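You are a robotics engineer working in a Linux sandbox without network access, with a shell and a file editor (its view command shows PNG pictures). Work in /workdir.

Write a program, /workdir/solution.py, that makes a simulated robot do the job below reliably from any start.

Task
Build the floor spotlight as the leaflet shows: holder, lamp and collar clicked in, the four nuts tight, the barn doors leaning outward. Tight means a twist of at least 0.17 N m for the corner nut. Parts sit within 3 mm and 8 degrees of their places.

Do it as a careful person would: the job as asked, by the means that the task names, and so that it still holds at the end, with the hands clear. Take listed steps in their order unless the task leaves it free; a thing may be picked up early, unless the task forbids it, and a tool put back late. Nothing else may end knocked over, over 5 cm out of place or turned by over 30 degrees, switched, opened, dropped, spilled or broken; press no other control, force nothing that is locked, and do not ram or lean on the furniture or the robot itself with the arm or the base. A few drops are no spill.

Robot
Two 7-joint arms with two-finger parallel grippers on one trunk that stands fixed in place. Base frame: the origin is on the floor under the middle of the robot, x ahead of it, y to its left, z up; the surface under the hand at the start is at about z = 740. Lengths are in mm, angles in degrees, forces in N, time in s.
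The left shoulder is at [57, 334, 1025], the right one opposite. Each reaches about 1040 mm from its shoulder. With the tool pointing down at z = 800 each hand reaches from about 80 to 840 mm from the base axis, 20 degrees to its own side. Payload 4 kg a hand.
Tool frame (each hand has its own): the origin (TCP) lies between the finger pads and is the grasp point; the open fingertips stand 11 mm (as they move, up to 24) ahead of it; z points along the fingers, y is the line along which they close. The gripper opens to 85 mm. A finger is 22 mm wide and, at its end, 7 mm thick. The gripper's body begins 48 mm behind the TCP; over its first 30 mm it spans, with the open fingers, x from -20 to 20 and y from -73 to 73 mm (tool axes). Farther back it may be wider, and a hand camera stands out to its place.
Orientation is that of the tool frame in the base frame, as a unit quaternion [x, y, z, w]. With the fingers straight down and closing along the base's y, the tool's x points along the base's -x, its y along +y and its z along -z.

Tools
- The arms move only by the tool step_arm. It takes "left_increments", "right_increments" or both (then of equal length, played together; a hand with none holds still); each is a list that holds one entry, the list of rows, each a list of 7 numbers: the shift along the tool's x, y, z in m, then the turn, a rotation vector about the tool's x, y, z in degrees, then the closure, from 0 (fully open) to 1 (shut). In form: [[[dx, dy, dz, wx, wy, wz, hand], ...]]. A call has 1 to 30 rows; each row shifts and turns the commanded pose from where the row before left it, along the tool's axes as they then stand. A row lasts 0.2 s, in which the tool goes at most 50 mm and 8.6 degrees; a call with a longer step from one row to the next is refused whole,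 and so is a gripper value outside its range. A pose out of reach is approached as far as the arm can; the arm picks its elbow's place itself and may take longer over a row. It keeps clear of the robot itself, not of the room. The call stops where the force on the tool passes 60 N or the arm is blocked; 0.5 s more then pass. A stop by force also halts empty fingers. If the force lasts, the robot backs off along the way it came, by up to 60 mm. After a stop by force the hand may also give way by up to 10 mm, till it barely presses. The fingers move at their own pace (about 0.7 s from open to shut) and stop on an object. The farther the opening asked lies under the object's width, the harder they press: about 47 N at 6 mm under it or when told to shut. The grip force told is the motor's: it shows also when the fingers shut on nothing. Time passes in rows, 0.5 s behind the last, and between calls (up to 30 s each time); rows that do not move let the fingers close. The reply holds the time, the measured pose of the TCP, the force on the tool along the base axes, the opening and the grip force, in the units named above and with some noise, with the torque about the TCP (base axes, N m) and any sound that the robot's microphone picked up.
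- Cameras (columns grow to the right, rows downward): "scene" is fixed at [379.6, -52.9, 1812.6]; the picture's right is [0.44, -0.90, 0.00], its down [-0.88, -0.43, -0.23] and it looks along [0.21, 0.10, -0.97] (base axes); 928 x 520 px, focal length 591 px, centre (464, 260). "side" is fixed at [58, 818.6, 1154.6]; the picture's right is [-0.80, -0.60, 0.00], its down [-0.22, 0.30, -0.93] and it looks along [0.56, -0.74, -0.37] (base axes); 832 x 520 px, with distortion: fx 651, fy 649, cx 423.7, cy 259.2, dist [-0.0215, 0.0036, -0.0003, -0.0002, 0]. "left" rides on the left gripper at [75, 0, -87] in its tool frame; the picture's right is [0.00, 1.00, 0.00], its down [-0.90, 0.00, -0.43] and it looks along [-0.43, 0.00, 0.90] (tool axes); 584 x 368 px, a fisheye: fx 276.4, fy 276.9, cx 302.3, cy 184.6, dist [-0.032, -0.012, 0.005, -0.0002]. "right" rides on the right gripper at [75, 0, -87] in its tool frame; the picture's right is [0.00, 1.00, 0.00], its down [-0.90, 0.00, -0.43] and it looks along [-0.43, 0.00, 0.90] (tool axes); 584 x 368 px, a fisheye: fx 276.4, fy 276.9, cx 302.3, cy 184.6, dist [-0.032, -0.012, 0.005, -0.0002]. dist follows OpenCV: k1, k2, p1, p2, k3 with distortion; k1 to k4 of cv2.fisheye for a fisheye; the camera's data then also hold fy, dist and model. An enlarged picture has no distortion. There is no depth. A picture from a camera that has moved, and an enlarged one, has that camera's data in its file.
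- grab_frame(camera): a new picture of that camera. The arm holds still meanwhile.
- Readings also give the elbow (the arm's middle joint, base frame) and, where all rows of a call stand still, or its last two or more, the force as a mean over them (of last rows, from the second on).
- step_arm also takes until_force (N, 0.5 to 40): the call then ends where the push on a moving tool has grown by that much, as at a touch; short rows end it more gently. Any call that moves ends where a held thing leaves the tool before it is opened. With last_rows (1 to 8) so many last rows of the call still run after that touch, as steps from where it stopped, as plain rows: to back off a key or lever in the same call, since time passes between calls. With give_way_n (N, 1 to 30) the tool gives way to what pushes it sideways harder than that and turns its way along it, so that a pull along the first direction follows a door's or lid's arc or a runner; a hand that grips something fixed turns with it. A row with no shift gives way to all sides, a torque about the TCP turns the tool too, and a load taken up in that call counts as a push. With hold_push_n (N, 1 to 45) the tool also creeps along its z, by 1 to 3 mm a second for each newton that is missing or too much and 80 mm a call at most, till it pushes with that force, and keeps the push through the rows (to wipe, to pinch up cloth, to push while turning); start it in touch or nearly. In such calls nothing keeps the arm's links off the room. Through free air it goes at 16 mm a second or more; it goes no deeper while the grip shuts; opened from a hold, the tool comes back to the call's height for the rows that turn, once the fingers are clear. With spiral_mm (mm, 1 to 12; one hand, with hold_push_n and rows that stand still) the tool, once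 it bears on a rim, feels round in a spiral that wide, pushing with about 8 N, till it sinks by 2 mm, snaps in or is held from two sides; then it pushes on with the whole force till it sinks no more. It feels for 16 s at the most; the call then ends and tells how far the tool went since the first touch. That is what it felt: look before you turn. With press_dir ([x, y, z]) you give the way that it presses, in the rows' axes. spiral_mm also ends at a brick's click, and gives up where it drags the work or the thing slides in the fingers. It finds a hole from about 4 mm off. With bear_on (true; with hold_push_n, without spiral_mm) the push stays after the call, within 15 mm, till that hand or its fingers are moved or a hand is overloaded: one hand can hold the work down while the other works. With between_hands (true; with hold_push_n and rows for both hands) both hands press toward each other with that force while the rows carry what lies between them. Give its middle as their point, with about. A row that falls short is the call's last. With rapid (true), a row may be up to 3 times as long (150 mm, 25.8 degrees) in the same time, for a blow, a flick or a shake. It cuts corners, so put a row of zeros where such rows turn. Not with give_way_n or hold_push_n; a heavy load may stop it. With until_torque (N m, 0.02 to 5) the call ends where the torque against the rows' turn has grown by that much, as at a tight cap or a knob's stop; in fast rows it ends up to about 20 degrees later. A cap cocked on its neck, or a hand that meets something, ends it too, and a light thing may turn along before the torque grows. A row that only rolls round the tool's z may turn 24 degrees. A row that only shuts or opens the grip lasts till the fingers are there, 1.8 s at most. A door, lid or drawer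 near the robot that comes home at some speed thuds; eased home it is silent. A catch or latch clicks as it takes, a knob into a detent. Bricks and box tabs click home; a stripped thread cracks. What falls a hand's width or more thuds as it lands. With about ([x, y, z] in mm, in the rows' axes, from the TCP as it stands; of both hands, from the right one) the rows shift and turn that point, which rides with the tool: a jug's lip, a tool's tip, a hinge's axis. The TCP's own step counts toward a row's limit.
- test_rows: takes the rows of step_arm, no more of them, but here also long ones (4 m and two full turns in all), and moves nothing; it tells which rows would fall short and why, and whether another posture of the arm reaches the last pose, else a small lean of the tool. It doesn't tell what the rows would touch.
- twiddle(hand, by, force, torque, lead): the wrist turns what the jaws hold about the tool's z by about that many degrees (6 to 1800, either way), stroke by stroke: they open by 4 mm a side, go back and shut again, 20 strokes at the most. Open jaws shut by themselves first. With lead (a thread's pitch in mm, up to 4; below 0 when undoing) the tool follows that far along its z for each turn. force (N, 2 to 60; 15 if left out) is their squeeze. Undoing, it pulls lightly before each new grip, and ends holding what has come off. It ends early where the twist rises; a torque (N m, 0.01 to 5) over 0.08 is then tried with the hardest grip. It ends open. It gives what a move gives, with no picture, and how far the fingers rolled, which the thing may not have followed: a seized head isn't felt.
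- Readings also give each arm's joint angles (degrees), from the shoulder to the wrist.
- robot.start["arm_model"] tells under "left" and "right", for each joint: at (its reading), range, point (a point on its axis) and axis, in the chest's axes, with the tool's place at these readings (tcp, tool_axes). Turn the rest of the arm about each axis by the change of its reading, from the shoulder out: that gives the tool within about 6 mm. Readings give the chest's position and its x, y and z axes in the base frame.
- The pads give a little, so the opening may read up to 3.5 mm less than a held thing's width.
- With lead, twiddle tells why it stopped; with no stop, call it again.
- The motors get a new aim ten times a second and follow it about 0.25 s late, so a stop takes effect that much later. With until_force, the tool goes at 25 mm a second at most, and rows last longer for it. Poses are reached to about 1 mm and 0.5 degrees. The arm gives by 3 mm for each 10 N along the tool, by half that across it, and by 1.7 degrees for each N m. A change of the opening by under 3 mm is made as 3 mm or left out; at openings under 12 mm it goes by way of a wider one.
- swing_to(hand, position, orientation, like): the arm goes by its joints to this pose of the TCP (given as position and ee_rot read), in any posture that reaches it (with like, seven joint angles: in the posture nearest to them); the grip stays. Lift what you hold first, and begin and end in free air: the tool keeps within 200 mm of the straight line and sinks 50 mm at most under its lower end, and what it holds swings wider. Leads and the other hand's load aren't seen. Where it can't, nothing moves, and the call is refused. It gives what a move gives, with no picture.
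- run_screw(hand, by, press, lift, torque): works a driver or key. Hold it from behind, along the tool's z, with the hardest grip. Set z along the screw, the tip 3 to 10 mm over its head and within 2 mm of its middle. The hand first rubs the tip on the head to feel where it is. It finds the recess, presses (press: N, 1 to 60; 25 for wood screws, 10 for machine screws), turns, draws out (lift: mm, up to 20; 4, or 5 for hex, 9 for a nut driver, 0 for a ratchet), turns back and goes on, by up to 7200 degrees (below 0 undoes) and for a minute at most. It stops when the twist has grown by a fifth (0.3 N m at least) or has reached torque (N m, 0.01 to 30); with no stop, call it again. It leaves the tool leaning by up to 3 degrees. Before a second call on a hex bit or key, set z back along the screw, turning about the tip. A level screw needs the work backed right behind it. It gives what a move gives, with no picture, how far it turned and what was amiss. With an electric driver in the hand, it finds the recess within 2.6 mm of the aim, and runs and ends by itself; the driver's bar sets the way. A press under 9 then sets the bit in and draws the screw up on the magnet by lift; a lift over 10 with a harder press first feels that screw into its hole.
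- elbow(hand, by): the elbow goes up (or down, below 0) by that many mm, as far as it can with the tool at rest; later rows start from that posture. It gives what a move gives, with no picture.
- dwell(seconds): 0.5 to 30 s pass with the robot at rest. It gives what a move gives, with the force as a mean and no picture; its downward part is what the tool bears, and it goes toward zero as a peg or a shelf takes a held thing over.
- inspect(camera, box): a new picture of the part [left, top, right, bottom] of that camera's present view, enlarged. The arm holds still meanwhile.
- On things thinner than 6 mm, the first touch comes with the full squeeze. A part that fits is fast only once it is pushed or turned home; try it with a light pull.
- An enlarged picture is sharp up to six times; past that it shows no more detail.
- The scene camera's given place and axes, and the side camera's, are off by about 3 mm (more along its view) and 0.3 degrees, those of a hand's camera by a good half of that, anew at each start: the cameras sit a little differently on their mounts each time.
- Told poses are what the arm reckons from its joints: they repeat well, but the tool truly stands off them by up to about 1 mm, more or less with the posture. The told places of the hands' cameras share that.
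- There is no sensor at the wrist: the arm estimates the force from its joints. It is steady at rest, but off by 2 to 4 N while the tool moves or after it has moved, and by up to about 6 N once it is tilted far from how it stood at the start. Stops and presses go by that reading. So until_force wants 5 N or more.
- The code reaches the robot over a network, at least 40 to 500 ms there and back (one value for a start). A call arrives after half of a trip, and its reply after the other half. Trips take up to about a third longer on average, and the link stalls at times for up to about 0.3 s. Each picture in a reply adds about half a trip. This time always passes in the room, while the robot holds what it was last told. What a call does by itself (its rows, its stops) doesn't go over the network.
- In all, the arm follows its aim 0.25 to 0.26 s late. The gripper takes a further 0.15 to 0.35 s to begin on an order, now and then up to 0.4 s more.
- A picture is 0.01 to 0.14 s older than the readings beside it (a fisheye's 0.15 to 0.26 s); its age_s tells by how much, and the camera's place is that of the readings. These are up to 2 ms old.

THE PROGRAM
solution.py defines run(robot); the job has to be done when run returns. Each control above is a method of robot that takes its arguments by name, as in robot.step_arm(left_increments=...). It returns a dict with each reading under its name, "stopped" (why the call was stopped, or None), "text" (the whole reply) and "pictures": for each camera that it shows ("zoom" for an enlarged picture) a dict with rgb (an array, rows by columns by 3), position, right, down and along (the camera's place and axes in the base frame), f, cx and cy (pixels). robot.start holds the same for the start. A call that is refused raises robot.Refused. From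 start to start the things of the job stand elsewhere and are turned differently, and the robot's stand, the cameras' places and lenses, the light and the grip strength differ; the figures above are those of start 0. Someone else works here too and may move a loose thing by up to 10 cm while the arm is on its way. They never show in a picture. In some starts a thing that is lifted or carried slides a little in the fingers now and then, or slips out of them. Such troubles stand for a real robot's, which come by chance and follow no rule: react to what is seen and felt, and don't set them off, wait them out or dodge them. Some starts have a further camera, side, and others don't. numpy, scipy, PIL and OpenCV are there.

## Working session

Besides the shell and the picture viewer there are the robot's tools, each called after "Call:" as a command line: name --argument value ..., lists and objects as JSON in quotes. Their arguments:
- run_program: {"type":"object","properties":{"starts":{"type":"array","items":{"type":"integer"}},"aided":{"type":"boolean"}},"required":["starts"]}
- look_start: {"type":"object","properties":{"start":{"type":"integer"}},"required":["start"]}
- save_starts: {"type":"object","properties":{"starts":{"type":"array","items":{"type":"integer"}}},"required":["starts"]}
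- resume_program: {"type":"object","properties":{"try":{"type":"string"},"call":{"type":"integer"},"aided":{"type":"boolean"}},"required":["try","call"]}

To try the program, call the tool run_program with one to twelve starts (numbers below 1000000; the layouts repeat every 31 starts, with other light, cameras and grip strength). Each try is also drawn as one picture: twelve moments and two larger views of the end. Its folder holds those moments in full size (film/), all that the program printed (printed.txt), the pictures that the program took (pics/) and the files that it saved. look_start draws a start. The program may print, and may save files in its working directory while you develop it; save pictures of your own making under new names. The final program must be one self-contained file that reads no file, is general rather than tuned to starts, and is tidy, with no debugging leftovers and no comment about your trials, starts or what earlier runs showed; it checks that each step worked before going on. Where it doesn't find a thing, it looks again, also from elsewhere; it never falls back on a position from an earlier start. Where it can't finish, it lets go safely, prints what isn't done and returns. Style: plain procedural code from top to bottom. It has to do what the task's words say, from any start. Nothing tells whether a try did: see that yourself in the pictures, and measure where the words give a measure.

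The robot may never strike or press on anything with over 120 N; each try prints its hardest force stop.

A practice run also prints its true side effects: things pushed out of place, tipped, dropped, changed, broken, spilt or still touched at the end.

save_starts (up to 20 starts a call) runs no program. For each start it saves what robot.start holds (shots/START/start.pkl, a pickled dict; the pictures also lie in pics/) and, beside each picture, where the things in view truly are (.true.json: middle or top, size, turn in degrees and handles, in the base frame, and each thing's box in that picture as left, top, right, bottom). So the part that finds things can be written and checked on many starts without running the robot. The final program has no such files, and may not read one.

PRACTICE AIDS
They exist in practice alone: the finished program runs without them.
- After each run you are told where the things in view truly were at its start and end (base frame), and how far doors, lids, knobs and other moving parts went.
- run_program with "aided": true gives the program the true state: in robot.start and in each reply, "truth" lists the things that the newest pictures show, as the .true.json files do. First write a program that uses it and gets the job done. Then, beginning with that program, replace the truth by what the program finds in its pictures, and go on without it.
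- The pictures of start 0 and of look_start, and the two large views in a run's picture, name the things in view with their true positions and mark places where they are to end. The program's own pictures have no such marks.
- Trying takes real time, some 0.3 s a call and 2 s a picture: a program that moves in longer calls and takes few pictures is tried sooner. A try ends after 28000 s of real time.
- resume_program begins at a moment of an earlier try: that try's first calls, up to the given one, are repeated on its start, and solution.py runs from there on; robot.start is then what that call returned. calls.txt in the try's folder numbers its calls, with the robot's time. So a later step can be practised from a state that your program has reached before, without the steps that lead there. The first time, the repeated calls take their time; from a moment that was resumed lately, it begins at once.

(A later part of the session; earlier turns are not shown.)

```bash
cd /workdir && wc -l dev/*.py && cat dev/p9_seat.py
```

```text
     9 dev/dbg.py
    25 dev/e1.py
    46 dev/e2.py
    66 dev/e3.py
    34 dev/e4.py
    16 dev/e5.py
    23 dev/e6.py
   100 dev/harness.py
    24 dev/kin_test.py
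    80 dev/lib0.py
    47 dev/meas.py
    12 dev/mont.py
   198 dev/old_p1_arm.py
   201 dev/p1_arm.py
   188 dev/p2_mesh.py
   156 dev/p3_parts.py
   286 dev/p4_find.py
   326 dev/p5_plan.py
   124 dev/p6_see.py
   136 dev/p7_move.py
   267 dev/p8_job.py
   378 dev/p9_seat.py
  2742 total


# ---------------------------------------------------------------- seating a part

def rise_for(step):
    """How far above its seat a part is clear of all that is built."""
    return max(step["entry"] + (20 if step["kind"] == "nut" else 14), 151 - step["seat"][2, 3])


def ways_to_seat(step, grips, without, hands=HANDS):
    poses = shift(z=step["proud"]) @ seat_of(step) @ likes(step["kind"])
    return ways_to_hold(step["kind"], poses, grips, without, rise_for(step) - step["proud"], hands)


def over_seat(step, height):
    """The pose of the hand that holds its part so high above the seat."""
    return shift(z=height) @ seat_of(step) @ step["like"] @ state["hold"]["grip"]["frame"]


def call_witness(drop):
    """Brings the free hand near the one that holds a part. Returns that hand with each pose from which it is to look."""
    hand = other_than(state["hold"]["hand"])
    poses = witness_poses(hand, state["hold"]["thing"], drop)
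    if poses:
        set_grip(hand, 85)
        travel(hand, poses[0])
        refine_assembly(hand)
    return [(hand, pose) for pose in poses]


def bearings(step, thing, hand, witnesses):
    """Pictures of the part with its host, from the witnesses and from the hand. The first corrects the host's pose;
    the others are brought to agree with it on where the host is."""
    host, pictures = of_kind(step["host"])[0], []
    mouth = carry(seat_of(step), Z * (step["entry"] + SHAPES[step["kind"]]["points"][:, 2].min()))
    for eye, pose in witnesses + [(hand, tool(hand))] * (not witnesses or in_view(hand, mouth)):
        if rows_between(tool(eye), pose) > 0.3:
            travel(eye, pose)
        picture = look(eye, (centre_of(thing) + mouth) / 2, max(65, radius_of(SHAPES[step["kind"]]) + 32))
        seen, score = locate(host, [picture], 3, (1.5, 1.5, 1.5 if pictures else 0.5, 0.1, 0.1, 0.2 if pictures else 1.5), swivel=0)
        if enough(score) and pictures:
            pictures.append({**picture, "pose": host["pose"] @ inv(seen) @ picture["pose"]})
        elif enough(score) and host is state["chassis"]:
            move_chassis(seen)
        elif enough(score):
            host["pose"] = seen
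        pictures = pictures or [picture]
    return pictures


def line_up(step):
    """Brings the part in the hand close over its seat and measures it against its host. Returns the witnesses."""
    hold = state["hold"]
    hand, thing, rise = hold["hand"], hold["thing"], rise_for(step)
    hover = over_seat(step, rise)
    aside = raised(hand, shift(*unit(hover[:3, 0] * (1, 1, 0)) * -65) @ hover, 0) if step["kind"] in ("mount", "collar") else None
    travel(hand, hover if aside is None else aside)
    check_hold()
    if step["kind"] not in FLAT:
        refine_assembly(hand)
        line(hand, over_seat(step, rise))
        line(hand, over_seat(step, min(rise, step["entry"] + 20)), 5, until_force=10)
        carry_along()
    witnesses = call_witness(rise) if step["kind"] in FLAT or step.get("missed") else []
    pictures = bearings(step, thing, hand, witnesses)
    if len(pictures) > 1:
        pose, score = locate(thing, pictures, 9, (2, 2, 2, 2, 2, 4), slide_axes(hand), 20)
    else:
        pose, score = locate(thing, pictures, 2, (0.3, 0.5, 0.25, 0.4, 0.4, 1), slide_axes(hand), 0)
    if enough(score):
        hold["grip"] = {**hold["grip"], "frame": inv(pose) @ tool(hand)}
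    if not gripped(hand, hold["grip"]) \
            or not ways_to_hold(step["kind"], [shift(z=step["proud"]) @ seat_of(step) @ step["like"]], [hold["grip"]], [thing], 0, [hand]):
        line(hand, shift(z=max(0, hover[2, 3] - tool(hand)[2, 3])) @ state["aim"][hand], 10)
        raise Trouble("the %s sits badly in the hand" % step["kind"])
    return witnesses


def feel_in(step):
    """Lowers the part in the hand till it bears on something, and tries a little to one side each time that this is the rim.
    Returns how far it stays above its place."""
    hand, goal, depth = state["hold"]["hand"], over_seat(step, step["proud"]), step["entry"] - step["proud"]
    line(hand, shift(z=max(tool(hand)[2, 3] - goal[2, 3], depth + 8)) @ goal)
    line(hand, shift(z=depth + 6) @ goal, 3, until_force=8)
    for count in range(14 if tool(hand)[2, 3] < goal[2, 3] + depth + 8 else 0):
        aim = shift(*carry(turn_z(137.5 * count), X * 0.45 * np.sqrt(count))) @ goal
        above, inside, below = (shift(z=height) @ aim for height in (depth + 3, depth - 7, -11))
        line(hand, above)
        follow(hand, straight(state["aim"][hand], inside, 1.3) + straight(inside, below, max(1.5, depth / 20)), until_force=6)
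        if tool(hand)[2, 3] < goal[2, 3] + depth - 1.6 or not gripped(hand, state["hold"]["grip"]):
            break
    for _ in range(3):
        if 1.3 < tool(hand)[2, 3] - goal[2, 3] < depth - 1.6 and gripped(hand, state["hold"]["grip"]):
            line(hand, shift(z=goal[2, 3] - tool(hand)[2, 3] - 13) @ state["aim"][hand], max(1.5, depth / 25), until_force=9)
    carry_along()
    return tool(hand)[2, 3] - goal[2, 3]


def put_home(step, way):
    """Puts the part in the hand into its seat and lets go."""
    hold = state["hold"]
    hand, step["like"] = hold["hand"], inv(shift(z=step["proud"]) @ seat_of(step)) @ way["pose"]
    witnesses = line_up(step)
    short = feel_in(step)
    if gripped(hand, hold["grip"]) and short > max(2.4, (step["entry"] - step["proud"]) / 2):
        line(hand, shift(z=max(rise_for(step) - step["proud"] - short, 5)) @ state["aim"][hand], 8)
        step["missed"] = step.get("missed", 0) + 1
        if step["missed"] % 3 == 0:
            park(other_than(hand))
            put_aside()
        raise Trouble("the %s will not go in" % step["kind"])
    state["hold"] = None
    open_and_leave(hand, hold["grip"])
    check_seat(step, hold["thing"], hand, witnesses[-1:], -step["proud"] - 2.5 < short < 2)


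def check_seat(step, thing, hand, witnesses, felt_home):
    """Looks whether the part lies in its seat. If so, it is from now on one with the chassis."""
    pictures, let_go = bearings(step, thing, hand, witnesses), thing["pose"]
    seat, foot = seat_of(step) @ step["like"], Z * (SHAPES[step["kind"]]["points"][:, 2].min() + step["entry"] / 2)
    sagged = [shift(z=step["proud"]) @ seat @ shift(*foot) @ turn_x(-tilt) @ shift(*-foot) for tilt in {0, step["sag"] / 2, step["sag"]}]
    sights = []
    for thing["pose"] in sagged + [let_go]:
        sights.append(locate(thing, pictures, 0, (1, 1, 1.5, 1.5, 1.5, 1.5)))
    pose, score = max(sights, key=lambda sight: sight[1])
    off = carry(pose, foot) - carry(seat, foot)
    looks_home = norm(off[:2]) < 2.5 and -2.5 < off[2] < step["proud"] + 2.4 and angle_between(pose[:3, 2], seat[:3, 2]) < 3.5 + step["sag"]
    if not (looks_home and enough(score + (0.1 if felt_home else -0.15)) or state["clicks"] >= step["clicks"] > 0):
        step["missed"] = step.get("missed", 0) + 1
        pose, score = max((pose, score), locate(thing, pictures, 15, (3, 3, 3, 6, 6, 6), slide_axes(hand), 35), key=lambda sight: sight[1])
        if not enough(score - 0.1):
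            lose(thing)
        thing.update(pose=pose, views=[], unsure=False)
        raise Trouble("the %s is not in its seat" % step["kind"])
    thing.update(pose=pose if step["kind"] == "leaf" else seat, seat=step["seat"] @ step["like"])
    step["part"] = thing


def centre_on(hand, part, height):
    """Corrects the place of a seated part that stands so high above its seat."""
    refine_assembly(hand)
    seat = part["pose"]
    part["pose"] = shift(z=height) @ seat
    picture = look(hand, centre_of(part), radius_of(SHAPES[part["kind"]]) + 20)
    pose, score = locate(part, [picture], 2, (1, 1, 0.4, 0.2, 0.2, 1), swivel=0)
    part["pose"] = shift(*(pose - seat)[:2, 3]) @ seat if enough(score) else seat


def click_in(step):
    """Pushes the seated part straight down with the fingertips, ever harder, till it clicks."""
    part, (top, width) = step["part"], step["push"]
    grips = [{"frame": shift(z=top + step["proud"]) @ DOWN @ turn_y(lean) @ shift(z=-tip_of(width)), "width": width, "cost": abs(lean) / 3}
             for lean in (0, 3, -3, 6, -6, 10, -10)]
    ways = ways_to_hold(step["kind"], part["pose"] @ likes(step["kind"]), grips, [part], 20)
    if not ways:
        raise Trouble("the %s cannot be pushed" % step["kind"])
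    way = min(ways, key=lambda way: way["cost"] + way["grip"]["cost"] + norm(centre_of(part) - state["shoulder"][way["hand"]]) / 25)
    hand, frame = way["hand"], inv(part["pose"]) @ way["pose"] @ way["grip"]["frame"]
    park(other_than(hand))
    set_grip(hand, width)
    travel(hand, shift(z=20) @ part["pose"] @ frame)
    centre_on(hand, part, step["proud"])
    goal = part["pose"] @ frame
    for above in (12, 7, 4):
        line(hand, shift(z=above) @ goal)
    line(hand, shift(z=-8) @ goal, 3, until_force=6)
    lean = np.zeros(3)
    for force in np.repeat((12, 18, 24, 30, 35, 40, 45), 2):
        drift = (goal - tool(hand))[:3, 3] * (1, 1, 0)
        lean += drift
        poses = between(state["aim"][hand], shift(*drift) @ state["aim"][hand], 6)
        if follow(hand, poses, hold_push_n=float(force), press_dir=(-tool(hand)[2, :3]).tolist())["stopped"]:
            lean[:] = 0
            break
        if state["clicks"] >= step["clicks"]:
            break
    line(hand, shift(*(Z * 0.75 * reading(hand, "ft_force")[2] - lean)) @ state["aim"][hand], 6)
    relieve(hand)
    line(hand, shift(z=25) @ state["aim"][hand], 10)
    if state["clicks"] < step["clicks"]:
        step["pushed"] = step.get("pushed", 0) + 1
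        if step["pushed"] % 3 == 0:
            del step["part"], part["seat"]
        raise Trouble("the %s has not clicked" % step["kind"])


def stroke_for(nut, leans=(0, 10, -10, 20, -20, 30, -30)):
    """The hand that can best turn the nut clockwise, and its poses on the way, relative to the nut."""
    points, boxes, best = obstacles(centre_of(nut), [nut]), hand_boxes(22.4, 29), (np.inf,)
    for lean in leans:
        frames = np.array([turn_z(-yaw) @ shift(z=6.5) @ DOWN @ turn_y(lean) @ shift(z=-tip_of(22.4)) for yaw in range(0, 360, 8)])
        tools = nut["pose"] @ frames
        clear = np.array([room(pose, boxes, points) > 0.5 for pose in tools])
        for hand in HANDS:
            runs = ndimage.label(np.tile(clear & (strain(hand, shift(z=8) @ tools) < 1.2), 2))[0]
            run = np.flatnonzero(runs == np.bincount(runs, minlength=2)[1:].argmax() + 1)[:37] % len(frames)
            cost = 30 / max(len(run), 1) + abs(lean) / 20 + norm(centre_of(nut) - state["shoulder"][hand]) / 1000
            if len(run) > 7 and cost < best[0]:
                best = cost, hand, frames[run], 1 if lean else 3
    if best[0] == np.inf:
        raise Trouble("the nut cannot be turned")
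    return best[1:]


def holds_twist(hand, poses):
    """Grips the nut hard and turns it in short steps. Tells whether it holds a twist well over the one asked for against them."""
    call("dwell", seconds=2)
    rest = reading(hand, "torque")[2]
    set_grip(hand, 0)
    return any(follow(hand, [pose])[hand + "_torque"][2] - rest > TIGHT + 0.05
               and call("dwell", seconds=1.5)[hand + "_torque"][2] - rest > TIGHT + 0.08 for pose in poses)


def tighten(step):
    """Screws the nut down, stroke by stroke, till it lies on the mount and is tight. The long strokes are made
    with a light grip, which slips before the chassis turns."""
    nut, tight = step["part"], False
    hand, frames, pace = stroke_for(nut)
    park(other_than(hand))
    set_grip(hand, 29)
    travel(hand, nut["pose"] @ frames[0] @ shift(z=-30))
    centre_on(hand, nut, max(0, step["proud"] - step.setdefault("turns", 0)))
    poses, most = list(nut["pose"] @ frames), max(step["turns"] + 2, step["proud"] + 3)
    line(hand, poses[0] @ shift(z=-20))
    line(hand, poses[0], 4, until_force=8)
    if rows_between(tool(hand), poses[0], 4) > 1:
        line(hand, poses[0] @ shift(z=-30), 12)
        raise Trouble("the fingers do not get round the nut")
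    while step["turns"] < most:
        stroke = poses[::pace]
        if step["turns"] > step["proud"] - 0.3:
            tight, stroke = holds_twist(hand, poses[1:7]), poses[6::pace]
            if tight:
                break
        set_grip(hand, 19.5)
        if follow(hand, stroke)["stopped"] or not gripped(hand, {"width": 22.4}):
            break
        step["turns"] += 8 * pace * (len(poses[::pace]) - 1) / 360
        set_grip(hand, 29)
        follow(hand, poses[::pace][::-1])
    open_and_leave(hand, {"width": 21}, 25)
    pose, score = locate(nut, [look(hand, centre_of(nut), 30)], 0, (0.5, 0.5, 3, 0.5, 0.5, 1))
    if not tight or not enough(score) or pose[2, 3] > nut["pose"][2, 3] + 3:
        raise Trouble("the nut is not tight")


# ---------------------------------------------------------------- the job

def plan_for(step):
    """The best part for the step, and the way to get it to its seat."""
    kind, hold, best = step["kind"], state["hold"], ({"cost": np.inf}, None)
    direct = ways_to_seat(step, [hold["grip"]], [hold["thing"]], [hold["hand"]]) if hold else []
    if direct:
        return {"cost": 0, "last": direct[0]}, hold["thing"]
    for thing in [hold["thing"]] if hold else loose(kind):
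        if hold:
            firsts = [{"hand": hold["hand"], "grip": hold["grip"], "cost": 0, "index": -1}]
        else:
            firsts = ways_to_hold(kind, thing["pose"] @ likes(kind), grips_of(kind), [thing], lift_for(thing))
        plan = route(thing, firsts, ways_to_seat(step, grips_of(kind), [thing]))
        plan["cost"] -= 3 * bool(thing.get("views"))
        if plan["cost"] < best[0]["cost"]:
            best = plan, thing
    return best


def fetch(step):
    """Does the next action that brings a part nearer to the step's seat."""
    if not state["hold"]:
        if "lost at" in state:
            return study(state.pop("lost at"), 150)
        if not loose(step["kind"]):
            return seek(step["kind"])
        for thing in loose(step["kind"]):
            if thing.get("unsure"):
                return make_sure(thing)
    plan, thing = plan_for(step)
    if thing is None:
        if state["hold"]:
            put_aside()
        for thing in loose(step["kind"]):
            thing["unsure"] = True
        vary_grips(step["kind"])
        raise Trouble("there is no way to take a %s to its seat" % step["kind"])
    if not state["hold"]:
        way, views = plan["first"], thing.setdefault("views", [])
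        hand, goal = way["hand"], way["pose"] @ way["grip"]["frame"]
        park(other_than(hand))
        if len(views) > 2 or any(hand == other and norm(turn_vector(inv(view) @ goal)) < 35 for other, view in views):
            pick_up(thing, way)
        else:
            set_grip(hand, 70)
            travel(hand, viewpoint(hand, goal))
            refine(hand, thing)
            views.append((hand, goal))
    elif "last" in plan:
        park(other_than(state["hold"]["hand"]))
        put_home(step, plan["last"])
    elif "down" in plan:
        set_down(plan["down"])
    else:
        pass_over(plan)


def recover():
    """Eases the hands after trouble, and notes a part that has slipped out of them."""
    call("dwell", seconds=2)
    for hand in HANDS:
        relieve(hand)
    hold = state["hold"]
    if hold and not gripped(hold["hand"], hold["grip"]):
        carry_along()
        hold["grip"] = {**hold["grip"], "width": set_grip(hold["hand"], 0)}
        if hold["grip"]["width"] > 0.9:
            put_aside()
        state["hold"] = None
        lose(hold["thing"])


def advance(step):
    """Does the next action that the step calls for."""
    if "part" not in step:
        fetch(step)
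    elif state["clicks"] < step["clicks"]:
        click_in(step)
    else:
        if step["kind"] == "nut":
            tighten(step)
        step["done"] = True


def begin(robot):
    pictures = robot.start["pictures"]
    state.update(robot=robot, readings=dict(robot.start), things=[], refuted=[], grips={}, hold=None, clicks=0, troubles=0,
                 correction=dict.fromkeys(HANDS, np.eye(4)), closure=dict.fromkeys(HANDS, 0.0))
    state["steps"] = [{**step, "clicks": sum(bool(other["push"]) for other in STEPS[:index + 1]) * bool(step["push"]), "done": False}
                      for index, step in enumerate(STEPS)]
    state["shoulder"] = {hand: np.array(robot.start["chest position"]) + (60, 330 * SIDE[hand], 0) for hand in HANDS}
    state["aim"] = {hand: tool(hand) for hand in HANDS}
    state["lenses"] = {"scene": pictures["scene"], **{hand: {**pictures[hand], "mount": inv(tool(hand)) @ camera_pose(pictures[hand])} for hand in HANDS}}
    state["meeting spots"] = [np.array([x, y, 980.0]) for x in (430, 520) for y in (-80, 80)]
    for hand in HANDS:
        calibrate(hand)
    find_chassis()


def build():
    """Takes the steps in their order, each till it is done or has gone wrong too often."""
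    for step in state["steps"]:
        state["troubles"], troubled = 0, False
        for _ in range(40):
            try:
                if troubled:
                    recover()
                troubled = False
                if not step["done"]:
                    advance(step)
            except (Trouble, state["robot"].Refused) as trouble:
                print("%s: %s" % (step["kind"], trouble))
                state["troubles"], troubled = state["troubles"] + 1, True
                if state["troubles"] > 8:
                    break
        if not step["done"]:
            return


def run(robot):
    try:
        begin(robot)
        build()
        if state["hold"]:
            put_aside()
        for hand in HANDS:
            park(hand)
    except (Trouble, robot.Refused) as trouble:
        print(trouble)
    left = [step["kind"] for step in state["steps"] if not step["done"]]
    print("Not done: " + ", ".join(left) if left else "The spotlight is built.")
```

```bash
cd /workdir && cat dev/p8_job.py
```

```text
# ---------------------------------------------------------------- knowing where things are

def loose(kind):
    return [thing for thing in of_kind(kind) if "seat" not in thing]


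def forget(thing):
    state["things"] = [other for other in state["things"] if other is not thing]


def lose(thing):
    """Notes that the thing has to be sought, beginning where it was."""
    forget(thing)
    state["lost at"] = np.append(centre_of(thing)[:2], TABLE)
    raise Trouble("the %s is not where it was" % thing["kind"])


def survey():
    """Seeks what is missing in the scene camera's pictures."""
    for hand in HANDS:
        park(hand)
    pictures, known = scene_tiles(), len(state["things"])
    read_table(pictures, plan_view(pictures, (-50, -750), (1100, 1150), 1.5))
    for thing in state["things"][known:]:
        thing.update(survey=state["readings"]["time"], unsure=known > 0 or thing.get("unsure") or thing["kind"] in ("leaf", "lamp"))
    return pictures


def study(point, half):
    """Seeks what is missing within half (mm) of the point, with a hand's camera and from two sides."""
    hand, poses = vantage(point, 1.8 * half)
    park(other_than(hand))
    set_grip(hand, 85)
    pictures, views, known = [], [], len(state["things"])
    for pose in poses:
        travel(hand, pose)
        pictures.append(look(hand, point, half))
        views.append(plan_view(pictures[-1:], point[:2] - half, point[:2] + half, 1.0))
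        views[-1]["image"][silhouette(*hand_solid(hand), views[-1])] = 0
    read_close_up(pictures, views)
    for thing in state["things"][known:]:
        thing["unsure"] = norm((centre_of(thing) - point)[:2]) > half - radius_of(SHAPES[thing["kind"]]) > 30


def make_sure(thing):
    """Finds a doubtful thing anew from nearby, or notes that it is none."""
    count, place = len(of_kind(thing["kind"])), centre_of(thing)
    forget(thing)
    study(np.append(place[:2], TABLE + 10), 100)
    if len(of_kind(thing["kind"])) < count:
        state["refuted"].append((thing["kind"], thing["pose"][:3, 3]))
        lose(thing)


def seek(kind):
    """Looks for a loose part of that kind: from above, then all over the table from nearby."""
    survey()
    low, high = state["table"].min(0), state["table"].max(0)
    for y in np.arange(high[1] - 130, low[1], -200):
        for x in np.arange(low[0] + 130, high[0], 200):
            if not loose(kind) and cv2.pointPolygonTest(state["table"], (x, y), True) > -30:
                study(np.array([x, y, TABLE]), 150)
    if not loose(kind):
        state["refuted"], state["troubles"] = [], state["troubles"] + 3
        raise Trouble("no %s is to be seen" % kind)


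def find_chassis():
    """Finds the chassis, and its front by the label. What is built on it goes along."""
    if "chassis" in state:
        move_chassis(shift(x=5000) @ state["chassis"]["pose"])
        state["things"] = [thing for thing in state["things"] if thing is not state["chassis"]]
    for _ in range(3):
        pictures = survey()
        for chassis in of_kind("chassis"):
            chassis["pose"] = max((chassis["pose"] @ like for like in likes("chassis")),
                                  key=lambda pose: sum(lettering(picture, pose) for picture in pictures))
            if "chassis" in state:
                move_chassis(chassis["pose"])
            else:
                state["things"].append({"kind": "studs", "pose": chassis["pose"], "seat": np.eye(4)})
            chassis["seat"], state["chassis"] = np.eye(4), chassis
            return
    raise Trouble("the chassis is not to be seen")


def enough(score):
    """Whether so many of a thing's edges show that it is there. Less will do each time a step has gone wrong."""
    return score > 0.38 * 0.9 ** state["troubles"]


def settle(thing, pose):
    """Sets a thing to its pose as seen from nearby. The scene camera's error, thus known, is taken off what it saw with it."""
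    survey_time, error = thing.pop("survey", None), pose[:3, 3] - thing["pose"][:3, 3]
    for other in state["things"]:
        if other.get("survey", -1) == survey_time and angle_between(pose[2, :3], thing["pose"][2, :3]) < 1:
            other["pose"] = shift(*error[:2]) @ other["pose"]
    thing["pose"] = pose


def play_of(thing):
    """How far off a thing's pose may be: little in height and tilt if it lies flat or stands upright."""
    flat = min(angle_between(thing["pose"][2, :3], lie[2, :3]) for lie in (*KINDS[thing["kind"]]["lies"], np.eye(4))) < 3
    return (2, 2, 1, 0.3, 0.3, 3) if flat and thing["kind"] != "mount" else (2, 2, 2, 3, 3, 3)


def refine(hand, thing):
    """Looks at a thing and its neighbours from where the hand is, and corrects their poses."""
    half = radius_of(SHAPES[thing["kind"]]) + 45
    picture = look(hand, centre_of(thing), half)
    pose, score = locate(thing, [picture], 14, play_of(thing))
    if not enough(score):
        lose(thing)
    settle(thing, pose)
    for other in state["things"]:
        if "survey" in other and "seat" not in other and other["kind"] != "leaflet" \
                and norm(centre_of(other) - centre_of(thing)) < half + radius_of(SHAPES[other["kind"]]) / 2:
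            pose, score = locate(other, [picture], 6, play_of(other), swivel=2)
            if score > 0.45:
                other["pose"] = pose
                del other["survey"]


def refine_assembly(hand):
    """Looks at what is built from where the hand is, and corrects its pose: by the mount, once that hides the chassis."""
    picture = look(hand, carry(state["chassis"]["pose"], Z * 90), 105)
    for marker in [mount for mount in of_kind("mount") if "seat" in mount] + [state["chassis"]]:
        pose, score = locate(marker, [picture], 14, (2, 2, 0.7, 0.15, 0.15, 2), swivel=3)
        if enough(score):
            state["chassis"].pop("survey", None)
            return move_chassis(pose @ inv(marker["pose"]) @ state["chassis"]["pose"])
    find_chassis()
    raise Trouble("the chassis is not where it was")


def seat_of(step):
    host = of_kind(step["host"])[0]
    return host["pose"] @ inv(host["seat"]) @ step["seat"]


# ---------------------------------------------------------------- taking and passing on

def slide_axes(hand):
    """The ways in which a part can slide in the fingers, and the axis about which it can turn there."""
    return tool(hand)[:3, (2, 0, 1)]


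def gripped(hand, grip):
    return max(0.9, grip["width"] - 5) < reading(hand, "grip_width") < grip["width"] + 3


def check_hold():
    """Makes sure that the part is still in the hand, and measures how it sits there."""
    hold = state["hold"]
    hand, thing, grip = hold["hand"], hold["thing"], hold["grip"]
    carry_along()
    if not gripped(hand, grip):
        raise Trouble("the %s has slipped" % thing["kind"])
    if facing(thing, (tool(hand) @ state["lenses"][hand]["mount"])[:3, 3]) < 0.25:
        return
    picture, firm = look(hand, centre_of(thing), radius_of(SHAPES[thing["kind"]]) + 12), grip["cost"] < 1.5
    play = (1, 1, 0.25, 0.7, 0.7, 3) if firm else (1.5, 1.5, 1, 4, 2, 4)
    sights = [locate(thing, [picture], 5, play, slide_axes(hand), 9)]
    for twist in () if sights[0][1] > (0.55 if firm else 0.65) else (0,) if firm else (0, 10, -10):
        thing["pose"] = tool(hand) @ turn_z(twist) @ inv(grip["frame"])
        pose, score = locate(thing, [picture], 15, np.maximum(play, (2, 2, 0, 0, 0, 5)), slide_axes(hand), 35)
        sights.append((pose, score - (0.15 if firm else 0.05)))
    thing["pose"], score = max(sights, key=lambda sight: sight[1])
    hold["grip"] = {**grip, "frame": inv(thing["pose"]) @ tool(hand)}
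    if not enough(score + 0.03):
        put_aside()
        raise Trouble("the %s sits badly in the hand" % thing["kind"])


def close_on(hand, thing, grip):
    """Goes in from a little way off and grips the thing. For a shallow grip the fingertips ride on the table."""
    goal = thing["pose"] @ grip["frame"]
    if over_table(goal, grip) < 1.2:
        goal = shift(z=-0.6 - over_table(goal, grip)) @ goal
    line(hand, goal, 5, until_force=8)
    if norm(tool(hand)[:3, 3] - goal[:3, 3]) < 3:
        set_grip(hand, 0)
        if gripped(hand, grip):
            frame = inv(thing["pose"]) @ tool(hand)
            frame = frame @ shift(y=carry(inv(frame), grip["frame"][:3, 3])[1])
            return {"hand": hand, "thing": thing, "grip": {**grip, "frame": frame}, "origin": thing["pose"]}
    open_and_leave(hand, grip)
    thing.update(views=[], unsure=True)
    grip["cost"] += 2
    raise Trouble("the %s could not be gripped" % thing["kind"])


def open_and_leave(hand, grip, back=35):
    set_grip(hand, opening_for(min(grip["width"], reading(hand, "grip_width") + 1)))
    line(hand, state["aim"][hand] @ shift(z=-back), 12)


def lift_for(thing):
    """How far a part has to rise to be free of what holds it."""
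    place = carry(inv(state["chassis"]["pose"]) @ thing["pose"], SHAPES[thing["kind"]]["points"])
    return max(40, 140 - place[:, 2].min()) if np.abs(place[:, :2].mean(0)).max() < 56 else 40


def pick_up(thing, way):
    hand, grip, thing["pose"] = way["hand"], way["grip"], way["pose"]
    set_grip(hand, opening_for(grip["width"]))
    travel(hand, thing["pose"] @ grip["frame"] @ shift(z=-30))
    picture = look(hand, centre_of(thing), radius_of(SHAPES[thing["kind"]]) + 15)
    pose, score = locate(thing, [picture], 3, (0.7, 0.7, 0.4, 0.4, 0.4, 1), swivel=0)
    if not enough(score + 0.05):
        lose(thing)
    thing["pose"], lift = pose, lift_for(thing)
    line(hand, pose @ grip["frame"] @ shift(z=-24))
    state["hold"] = close_on(hand, thing, grip)
    line(hand, shift(z=lift) @ state["aim"][hand], 10)
    check_hold()


def pass_over(plan):
    hold, grip = state["hold"], plan["taken"]
    giver, taker, thing = hold["hand"], other_than(hold["hand"]), hold["thing"]
    travel(giver, plan["meeting"] @ hold["grip"]["frame"])
    check_hold()
    set_grip(taker, 60)
    travel(taker, thing["pose"] @ grip["frame"] @ shift(z=-80))
    picture = look(taker, centre_of(thing), radius_of(SHAPES[thing["kind"]]) + 15)
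    thing["pose"] = locate(thing, [picture], 5, (1.5, 1.5, 1.5, 1, 1, 3), slide_axes(giver))[0]
    set_grip(taker, opening_for(grip["width"]))
    line(taker, thing["pose"] @ grip["frame"] @ shift(z=-28), 20)
    state["hold"] = {**close_on(taker, thing, grip), "origin": hold["origin"]}
    thing["handover"] = thing.get("handover", 0) + 1
    open_and_leave(giver, hold["grip"], 80)
    park(giver)
    check_hold()


def lower_and_let_go(goal):
    """Lowers the part in the hand till it bears on something, and leaves it there."""
    hold = state["hold"]
    line(hold["hand"], goal, 5, until_force=6)
    carry_along()
    hold["thing"].update(views=[], unsure=hold["thing"]["kind"] in ("leaf", "lamp"))
    state["hold"] = None
    open_and_leave(hold["hand"], hold["grip"])


def set_down(way):
    hold = state["hold"]
    hand, thing = hold["hand"], hold["thing"]
    travel(hand, shift(z=40) @ way["pose"] @ hold["grip"]["frame"])
    lower_and_let_go(shift(z=-2 * SHY) @ way["pose"] @ hold["grip"]["frame"])
    thing.update(pose=shift(z=-SHY) @ way["pose"], relay=thing.get("relay", 0) + 1)


def put_aside():
    """Sets the part in the hand down: where it was taken from, else on a free place."""
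    hold = state["hold"]
    thing, kind = hold["thing"], hold["thing"]["kind"]
    spots = [spot for spot, _ in free_spots(kind, [thing])[:200:5]]
    options = [[shift(*spot) @ resting(kind, turn_z(yaw) @ placed(lie, (0, 0, 0))) for lie in lies for yaw in range(0, 360, 30)]
               for lies in (KINDS[kind]["lies"], [thing["pose"]]) for spot in spots]
    for poses in [[hold["origin"]]] + options:
        for way in ways_to_hold(kind, shift(z=SHY) @ poses, [hold["grip"]], [thing], 40, [hold["hand"]]):
            return set_down(way)
    lower_and_let_go(shift(z=TABLE - tool(hold["hand"])[2, 3]) @ state["aim"][hold["hand"]])
```

```bash
cd /workdir && cat dev/p1_arm.py dev/p3_parts.py
```

```text
import cv2
import numpy as np
from scipy import ndimage
from scipy.spatial.transform import Rotation

TABLE = 740.0
HANDS = ("left", "right")
SIDE = {"left": 1, "right": -1}
UPPER_ARM, FOREARM, WRIST_TO_TCP = 420.8, 314.4, 309.5
X, Y, Z = np.eye(3)
CROSS = {"Y": np.cross(np.eye(3), Y), "Z": np.cross(np.eye(3), Z)}

state = {}


# ---------------------------------------------------------------- frames (4 x 4, mm and degrees)

def shift(x=0.0, y=0.0, z=0.0):
    frame = np.eye(4)
    frame[:3, 3] = x, y, z
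    return frame


def turn(vector):
    frame = np.eye(4)
    frame[:3, :3] = cv2.Rodrigues(np.radians(np.asarray(vector, float)))[0]
    return frame


def turn_x(angle):
    return turn(X * angle)


def turn_y(angle):
    return turn(Y * angle)


def turn_z(angle):
    return turn(Z * angle)


def inv(frame):
    return np.linalg.inv(frame)


def carry(frame, points):
    return np.asarray(points, float) @ frame[:3, :3].T + frame[:3, 3]


def norm(vector):
    return np.linalg.norm(vector, axis=-1)


def unit(vector):
    return vector / np.maximum(norm(vector), 1e-9)[..., None]


def turn_vector(frame):
    return Rotation.from_matrix(frame[:3, :3]).as_rotvec(degrees=True)


def angle_between(a, b):
    return float(np.degrees(np.arctan2(norm(np.cross(a, b)), np.dot(a, b))))


def turn_onto(a, b):
    """The shortest turn that takes direction a to direction b."""
    return turn(unit(np.cross(a, b)) * angle_between(a, b))


def placed(frame, position):
    frame = frame.copy()
    frame[:3, 3] = position
    return frame


def heading(vector):
    return float(np.degrees(np.arctan2(vector[1], vector[0])))


def wrap(angle):
    return (angle + 180) % 360 - 180


DOWN = turn_y(180)


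# ---------------------------------------------------------------- the arms

def call(control, **arguments):
    reply = getattr(state["robot"], control)(**arguments)
    state["readings"].update(reply)
    heard = " ".join(row for row in reply["text"].split("\n") if row.startswith("heard"))
    state["clicks"] += heard.count("snap") - heard.count("pop")
    return reply


def reading(hand, name):
    return np.array(state["readings"][hand + "_" + name], float)


def tool(hand):
    frame = shift(*reading(hand, "position"))
    frame[:3, :3] = Rotation.from_quat(reading(hand, "ee_rot")).as_matrix()
    return frame


def joints_for(hand, poses):
    """Swing and lift of the shoulder, bend of the elbow, and roll, pitch and spin of the wrist,
    with the elbow straight up. A wrist out of reach gives a bend of 0."""
    wrist = poses[..., :3, 3] - WRIST_TO_TCP * poses[..., :3, 2] - state["shoulder"][hand]
    length = norm(wrist)
    swing = np.arctan2(wrist[..., 1], wrist[..., 0])
    bend = np.arccos(np.clip((length ** 2 - UPPER_ARM ** 2 - FOREARM ** 2) / (2 * UPPER_ARM * FOREARM), -1, 1))
    lift = np.arccos(wrist[..., 2] / length) - np.arctan2(FOREARM * np.sin(bend), UPPER_ARM + FOREARM * np.cos(bend))
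    local = np.swapaxes(links("ZY", swing, lift + bend), -1, -2) @ poses[..., :3, :3]
    roll = (np.arctan2(local[..., 1, 2], local[..., 0, 2]) + np.pi / 2) % np.pi - np.pi / 2
    pitch = np.arctan2(local[..., 0, 2] * np.cos(roll) + local[..., 1, 2] * np.sin(roll), local[..., 2, 2])
    rest = np.swapaxes(links("ZY", roll, pitch), -1, -2) @ local
    return np.degrees(np.stack([swing, lift, bend, roll, pitch, np.arctan2(-rest[..., 1, 0], -rest[..., 0, 0])], -1))


def links(axes, *angles):
    """The rotation of a chain of joints about the named axes."""
    rotation = np.eye(3)
    for axis, angle in zip(axes, angles):
        cross, angle = CROSS[axis], np.asarray(angle)[..., None, None]
        rotation = rotation @ (np.eye(3) + np.sin(angle) * cross + (1 - np.cos(angle)) * (cross @ cross))
    return rotation


def pose_for(hand, joints):
    swing, lift, bend, roll, pitch, spin = np.radians(joints)
    upper, fore, pose = links("ZY", swing, lift), links("ZY", swing, lift + bend), np.eye(4)
    pose[:3, :3] = fore @ links("ZYZ", roll, pitch, spin + np.pi)
    return placed(pose, state["shoulder"][hand] + UPPER_ARM * upper[:, 2] + FOREARM * fore[:, 2] + WRIST_TO_TCP * pose[:3, 2])


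def strain(hand, poses):
    """How awkward the poses are for the arm: 0 when easy, infinite when out of reach."""
    swing, lift, bend, _, pitch, spin = np.moveaxis(joints_for(hand, poses), -1, 0)
    margins = np.stack([(bend - 12) / 20, (135 - bend) / 20, (113 - np.abs(pitch)) / 10, (145 - np.abs(spin)) / 50,
                        (lift - 3) / 15, (swing * SIDE[hand] + 70) / 20])
    return np.where((margins > 0).all(0), (np.clip(1 - margins, 0, None) ** 2).sum(0), np.inf)


def between(start, end, count):
    """Poses along the straight way from start to end, the start left out."""
    vector = turn_vector(inv(start) @ end)
    return [placed(start @ turn(vector * part), start[:3, 3] * (1 - part) + end[:3, 3] * part)
            for part in np.arange(1, count + 1) / count]


def rows_between(start, end, stride=46.0):
    return max(norm(end[:3, 3] - start[:3, 3]) / stride, norm(turn_vector(inv(start) @ end)) / 8)


def straight(start, end, stride=46.0):
    return between(start, end, int(rows_between(start, end, stride)) + 1)


def follow(hand, poses, **options):
    """Plays the poses as rows, and keeps the pose that the arm aims at in step with its readings. Returns the last reply."""
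    for first in range(0, len(poses), 26):
        path = [state["aim"][hand], *straight(state["aim"][hand], poses[first]), *poses[first + 1:first + 26]]
        steps = [inv(before) @ after for before, after in zip(path, path[1:])]
        rows = [[float(value) for value in (*step[:3, 3] / 1000, *turn_vector(step), state["closure"][hand])] for step in steps]
        reply = call("step_arm", **{hand + "_increments": [rows]}, **options)
        miss, ended = norm(path[-1][:3, 3] - tool(hand)[:3, 3]), reply["stopped"] or "hold_push_n" in options
        state["aim"][hand] = tool(hand) if ended or miss > 1.8 else between(path[-1], tool(hand), 2)[0]
        if ended or miss > 15:
            break
    return reply


def line(hand, pose, stride=46.0, **options):
    return follow(hand, straight(state["aim"][hand], pose, stride), **options)


def set_grip(hand, width):
    state["closure"][hand] = float(np.clip(1 - width / 85, 0, 1))
    follow(hand, [state["aim"][hand]])
    return float(reading(hand, "grip_width"))


def swing(hand, pose):
    like = np.insert(joints_for(hand, pose), 2, 0) * [-SIDE[hand], 1, 1, 1, SIDE[hand], 1, SIDE[hand]]
    reply = call("swing_to", hand=hand, position=pose[:3, 3].tolist(), like=like.tolist(),
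                 orientation=Rotation.from_matrix(pose[:3, :3]).as_quat().tolist())
    state["aim"][hand] = tool(hand) if reply["stopped"] else pose


def arc(hand, start, end):
    """Poses from start to end along which the joints turn evenly, the wrist's spin unwinding as it must."""
    first, last = joints_for(hand, start), joints_for(hand, end)
    actual = reading(hand, "joint angles")[6] * SIDE[hand]
    first[5] = actual + wrap(first[5] - actual) if abs(first[5]) > 145 else first[5]
    fine = [pose_for(hand, joints) for joints in np.linspace(first, last, 25)]
    lengths = np.cumsum([0] + [rows_between(a, b) for a, b in zip(fine, fine[1:])])
    parts = np.interp(np.linspace(0, lengths[-1], int(lengths[-1]) + 2), lengths, np.linspace(0, 1, 25))
    return [pose_for(hand, first + (last - first) * part) for part in parts[1:-1]] + [end]


# ---------------------------------------------------------------- the things on the table

FLOOR, POST_TOP, STUD = 33.6, 114.0, 47.5
LEAN = 24.2
BLADE, BLADE_NORMAL = turn_x(-LEAN)[:3, 2], turn_x(-LEAN)[:3, 1]
TIGHT = 0.17


def ring_at(radius, height, sides=24):
    """A thin band that stands for the mouth of a hole."""
    return lathe([(radius, height - 0.01), (radius, height + 0.01)], sides)


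def chassis_faces():
    post = prism([(38, 38), (43, 38), (43, 43), (47.1, 43), (47.1, 38), (52, 38), (52, 52), (38, 52), (38, 47.1),
                  (43.02, 47.1), (43.02, 43.02), (38, 43.02)], FLOOR, POST_TOP)
    yoke = box(52.1, 55.9, -13, 13, FLOOR, 66) + box(57, 60.7, -15, 15, 8, 69.7) \
        + moved(shift(z=53.6) @ turn_y(90), lathe([(14.4, 65), (14.4, 77.8)], 16))
    return box(-85, 85, -70, 70, 0, 8) + box(-52, 52, -52, 52, 30, FLOOR) + round_about(post) + STUDS \
        + round_about(yoke, 2) + lathe([(5.2, FLOOR), (5.2, 38.3), (3.4, 39.5)], 16)


def rack_faces(half_width, height):
    cheeks = [box(-half_width, half_width, y, y + 6, 6, height) for slot in SLOTS for y in (slot - 8.1, slot + 2.1)]
    return box(-half_width - 0.05, half_width + 0.05, -89, 89, 0, 6) + sum(cheeks, [])


def oblong(x, y0, y1, z):
    return np.array([(-x, y0, z), (x, y0, z), (x, y1, z), (-x, y1, z)], float)


def collar_faces():
    slot_floor = oblong(15.7, 32.62, 38.1, 10)
    pocket = loft([slot_floor, oblong(18.5, 32.6, 41, 8), oblong(18.5, 32.6, 41, 24.6),
                   oblong(15.7, 32.62, 38.1, 24.6), slot_floor], ends=False)
    return lathe([(29.8, 0), (32.6, 0), (32.6, 24.6), (29.8, 24.6), (29.8, 0)], 4) + round_about(pocket)


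def leaf_faces():
    """The origin lies in the bend; the tab points down and the blade leans toward +y."""
    blade = prism([(-17.6, 0), (17.6, 0), (27, 9.2), (34, 44.6), (-34, 44.6), (-27, 9.2)], -1.3, 1.3)
    tab = loft([oblong(14, -0.25, 1.85, -15.7), oblong(15, -1.25, 2.85, -14), oblong(15, -1.25, 2.85, 0.5)])
    return moved(turn_x(90 - LEAN), blade) + tab


SLOTS = (-63, -21, 21, 63)
STUDS = round_about(moved(shift(STUD, STUD), lathe([(2.95, POST_TOP), (2.95, 130.5), (1.85, 132)], 12)))
PANEL = box(-42.3, 42.3, -1.5, 1.5, 0, 79)
FACES = {
    "leaflet": moved(turn_y(28.2), box(0, 4, -208, 208, 0, 316) + box(-0.5, 0, -190, -106, 11, 83)),
    "chassis": chassis_faces(),
    "studs": STUDS,
    "stocked rack": rack_faces(35, 30) + sum((moved(shift(0, slot, 6), PANEL) for slot in SLOTS), []),
    "panel rack": rack_faces(35, 30),
    "leaf rack": rack_faces(25, 20.5),
    "mount": box(-56, 56, -56, 56, 0, 7.8) + box(-28.8, 28.8, -28.8, 28.8, 7.8, 13.7) + ring_at(24.1, 13.7, 32)
    + round_about(moved(shift(STUD, STUD), ring_at(3.9, 7.8, 12))),
    "collar": collar_faces(),
    "filter": box(-28.8, 28.8, -28.8, 28.8, 0, 4) + box(-10, 10, -27.5, -23.5, 4, 24) + ring_at(22.6, 4, 32),
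    "ring": lathe([(22, 0), (24, 0), (25, 1), (25, 3.8), (28, 3.8), (28, 20), (22, 20), (22, 0)]),
    "reflector": lathe([(12.7, 0), (17, 0), (28, 21.5), (28, 30), (25.4, 30), (25.4, 22.5), (12.7, 2), (12.7, 0)]),
    "lens": lathe([(22, 0), (23, 1), (23, 7), (27, 7), (27, 19), (22.4, 19), (22.4, 17)]),
    "block": box(-17, 17, -17, 17, 0, 14) + ring_at(7.4, 14, 16),
    "rest": round_about(box(26, 34, -49, 49, 0, 8), 2) + box(-26, 26, -5, 5, 0, 5),
    "holder": lathe([(5.5, 5), (5.5, 0), (12, 0), (12, 24), (7.1, 24), (7.1, 13)], 24),
    "nut": lathe([(3.2, 0), (6.5, 0), (6.5, 4), (11.2, 4), (11.2, 14), (3.2, 14), (3.2, 0)], 24),
    "lamp": lathe([(5.5, 0), (6.5, 1), (6.5, 16), (7.5, 16), (7.5, 38), (1.8, 43)], 24),
    "louvred panel": PANEL,
    "plain panel": PANEL,
    "leaf": leaf_faces(),
}

# Ranges of brightness, of red over blue and of red over green, as logarithms measured against the table.
GLARE = [((0.18, 2), (-0.1, 1), (-0.05, 0.15))]
DARK = [((-3, -0.35), (-0.15, 0.06), (-0.08, 0.06))]
WOOD = [((-1.5, 0.3), (0.3, 1.4), (0.1, 0.4))]
BRASS = [((-1.4, 0.5), (0.25, 3), (0.0, 0.4))] + GLARE
ORANGE = [((-1.5, 0.4), (0.5, 4), (0.38, 1.2))]
YELLOW = [((-0.5, 0.6), (0.25, 2), (-0.05, 0.14))]
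TEAL = [((-2.5, 0.3), (-2, -0.25), (-2, -0.2))]
GLASS = [((-0.1, 0.6), (-0.2, -0.06), (-0.1, 0))] + GLARE
CREAM = [((-0.3, 0.6), (0.1, 0.35), (0, 0.1))] + GLARE
STEEL = [((-0.8, -0.25), (-0.1, 0.02), (-0.05, 0.03))] + GLARE
BARE = [((-0.15, 0.15), (-0.04, 0.04), (-0.04, 0.04))]


def kind_of(colour, fold, count=1, lies=(np.eye(4),), yaws=None, lift=0.0, least=0.4, loose=True):
    """fold: how many like sides the thing has about its z, 0 for a round thing; lies: how it is apt to lie."""
    return {"colour": colour, "fold": fold or 1, "round": not fold, "count": count, "lies": lies, "lift": lift,
            "yaws": yaws or (360 / fold if fold else 0), "least": least, "loose": loose}


KINDS = {
    "leaflet": kind_of(ORANGE, 1, lies=(turn_z(-75),), yaws=150, least=0.2, loose=False),
    "chassis": kind_of(DARK, 2, least=0.27),
    "studs": kind_of(STEEL, 4, 0, loose=False),
    "leaf rack": kind_of(WOOD, 2, least=0.2, loose=False),
    "stocked rack": kind_of(WOOD, 2, least=0.2, loose=False),
    "panel rack": kind_of(WOOD, 2, least=0.2, loose=False),
    "collar": kind_of(DARK, 4, least=0.5),
    "mount": kind_of(DARK, 4, lift=6),
    "filter": kind_of(ORANGE, 1),
    "lens": kind_of(GLASS, 0),
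    "ring": kind_of(DARK, 0, least=0.58),
    "reflector": kind_of(STEEL, 0),
    "leaf": kind_of(DARK, 1, 4, (turn_x(90 + LEAN), turn_x(-73)), least=0.7),
    "block": kind_of(WOOD, 4, least=0.5, loose=False),
    "rest": kind_of(WOOD, 2, loose=False),
    "lamp": kind_of(YELLOW, 0, lies=(turn_x(90),), yaws=360, least=0.38),
    "holder": kind_of(CREAM, 0),
    "nut": kind_of(BRASS, 0, 4),
    "louvred panel": kind_of(DARK, 2, 2, (turn_x(90),), 180, least=0.6),
    "plain panel": kind_of(TEAL, 2, 2, (turn_x(90),), 180),
}


# The flat parts, with the way that their faces look.
FLAT = {"louvred panel": Y, "plain panel": Y, "leaf": BLADE_NORMAL}


def painted(kind, shape):
    """Adds the points that bear the thing's telling colour, and the one among them by which it is sought."""
    x, y, z = shape["skin"].T
    paint = shape["skin"][{"chassis": z < 8.1, "lamp": z > 18, "stocked rack": (z < 30) & (np.abs(x) < 36),
                           "filter": np.hypot(x, y) > 24}.get(kind, z < np.inf)][:110]
    if kind == "leaflet":
        paint = carry(turn_y(28.2), [(-1, side + 8 * np.cos(angle), 46 + 8 * np.sin(angle)) for side in (-148, 158) for angle in range(9)])
    bare = paint if kind in ("leaf", "lamp") else paint[~hidden(Z * 2000, paint, shape)]
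    return {**shape, "paint": paint, "anchor": bare[norm(bare - ((78, 62, 8) if kind == "chassis" else bare.mean(0))).argmin()]}


SHAPES = {kind: painted(kind, shape_of(faces)) for kind, faces in FACES.items()}


def step_of(kind, host, seat, entry, yaws=(0,), proud=0.0, push=None, sag=0.0):
    """host: the part that guides this one; entry: how far above its seat it first meets the host; proud: how far above
    it the part stays till it is pushed or screwed home; push: the height and the opening of the fingers that click it in;
    sag: how far the part may tilt in its seat."""
    return [{"kind": kind, "host": host, "seat": turn_z(yaw) @ seat, "entry": entry, "proud": proud, "push": push, "sag": sag} for yaw in yaws]


# The steps of the leaflet, each with its part's seat on the chassis.
STEPS = step_of("holder", "chassis", shift(z=FLOOR), 6, proud=2.4, push=(24, 0)) \
    + step_of("reflector", "chassis", shift(z=FLOOR), 24) \
    + step_of("lamp", "holder", shift(z=FLOOR + 13.5), 10.5, proud=2.4, push=(43, 0), sag=4) \
    + step_of("ring", "reflector", shift(z=FLOOR + 24.5), 5.5) \
    + step_of("louvred panel", "chassis", shift(0, 45.05, FLOOR), 80.5, (0, 180)) \
    + step_of("plain panel", "chassis", shift(0, 45.05, FLOOR), 80.5, (90, 270)) \
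    + step_of("mount", "studs", shift(z=POST_TOP), 18) \
    + step_of("nut", "studs", shift(STUD, STUD, POST_TOP + 7.8), 10.2, (0, 90, 180, 270), proud=6.3) \
    + step_of("lens", "mount", shift(z=POST_TOP + 6.7), 7) \
    + step_of("collar", "mount", shift(z=POST_TOP + 7.8), 6, proud=1, push=(24.6, 56)) \
    + step_of("filter", "collar", shift(z=POST_TOP + 25.7), 7) \
    + step_of("leaf", "collar", shift(0, 34.55, POST_TOP + 33.5), 14.6, (0, 90, 180, 270), sag=7)
```

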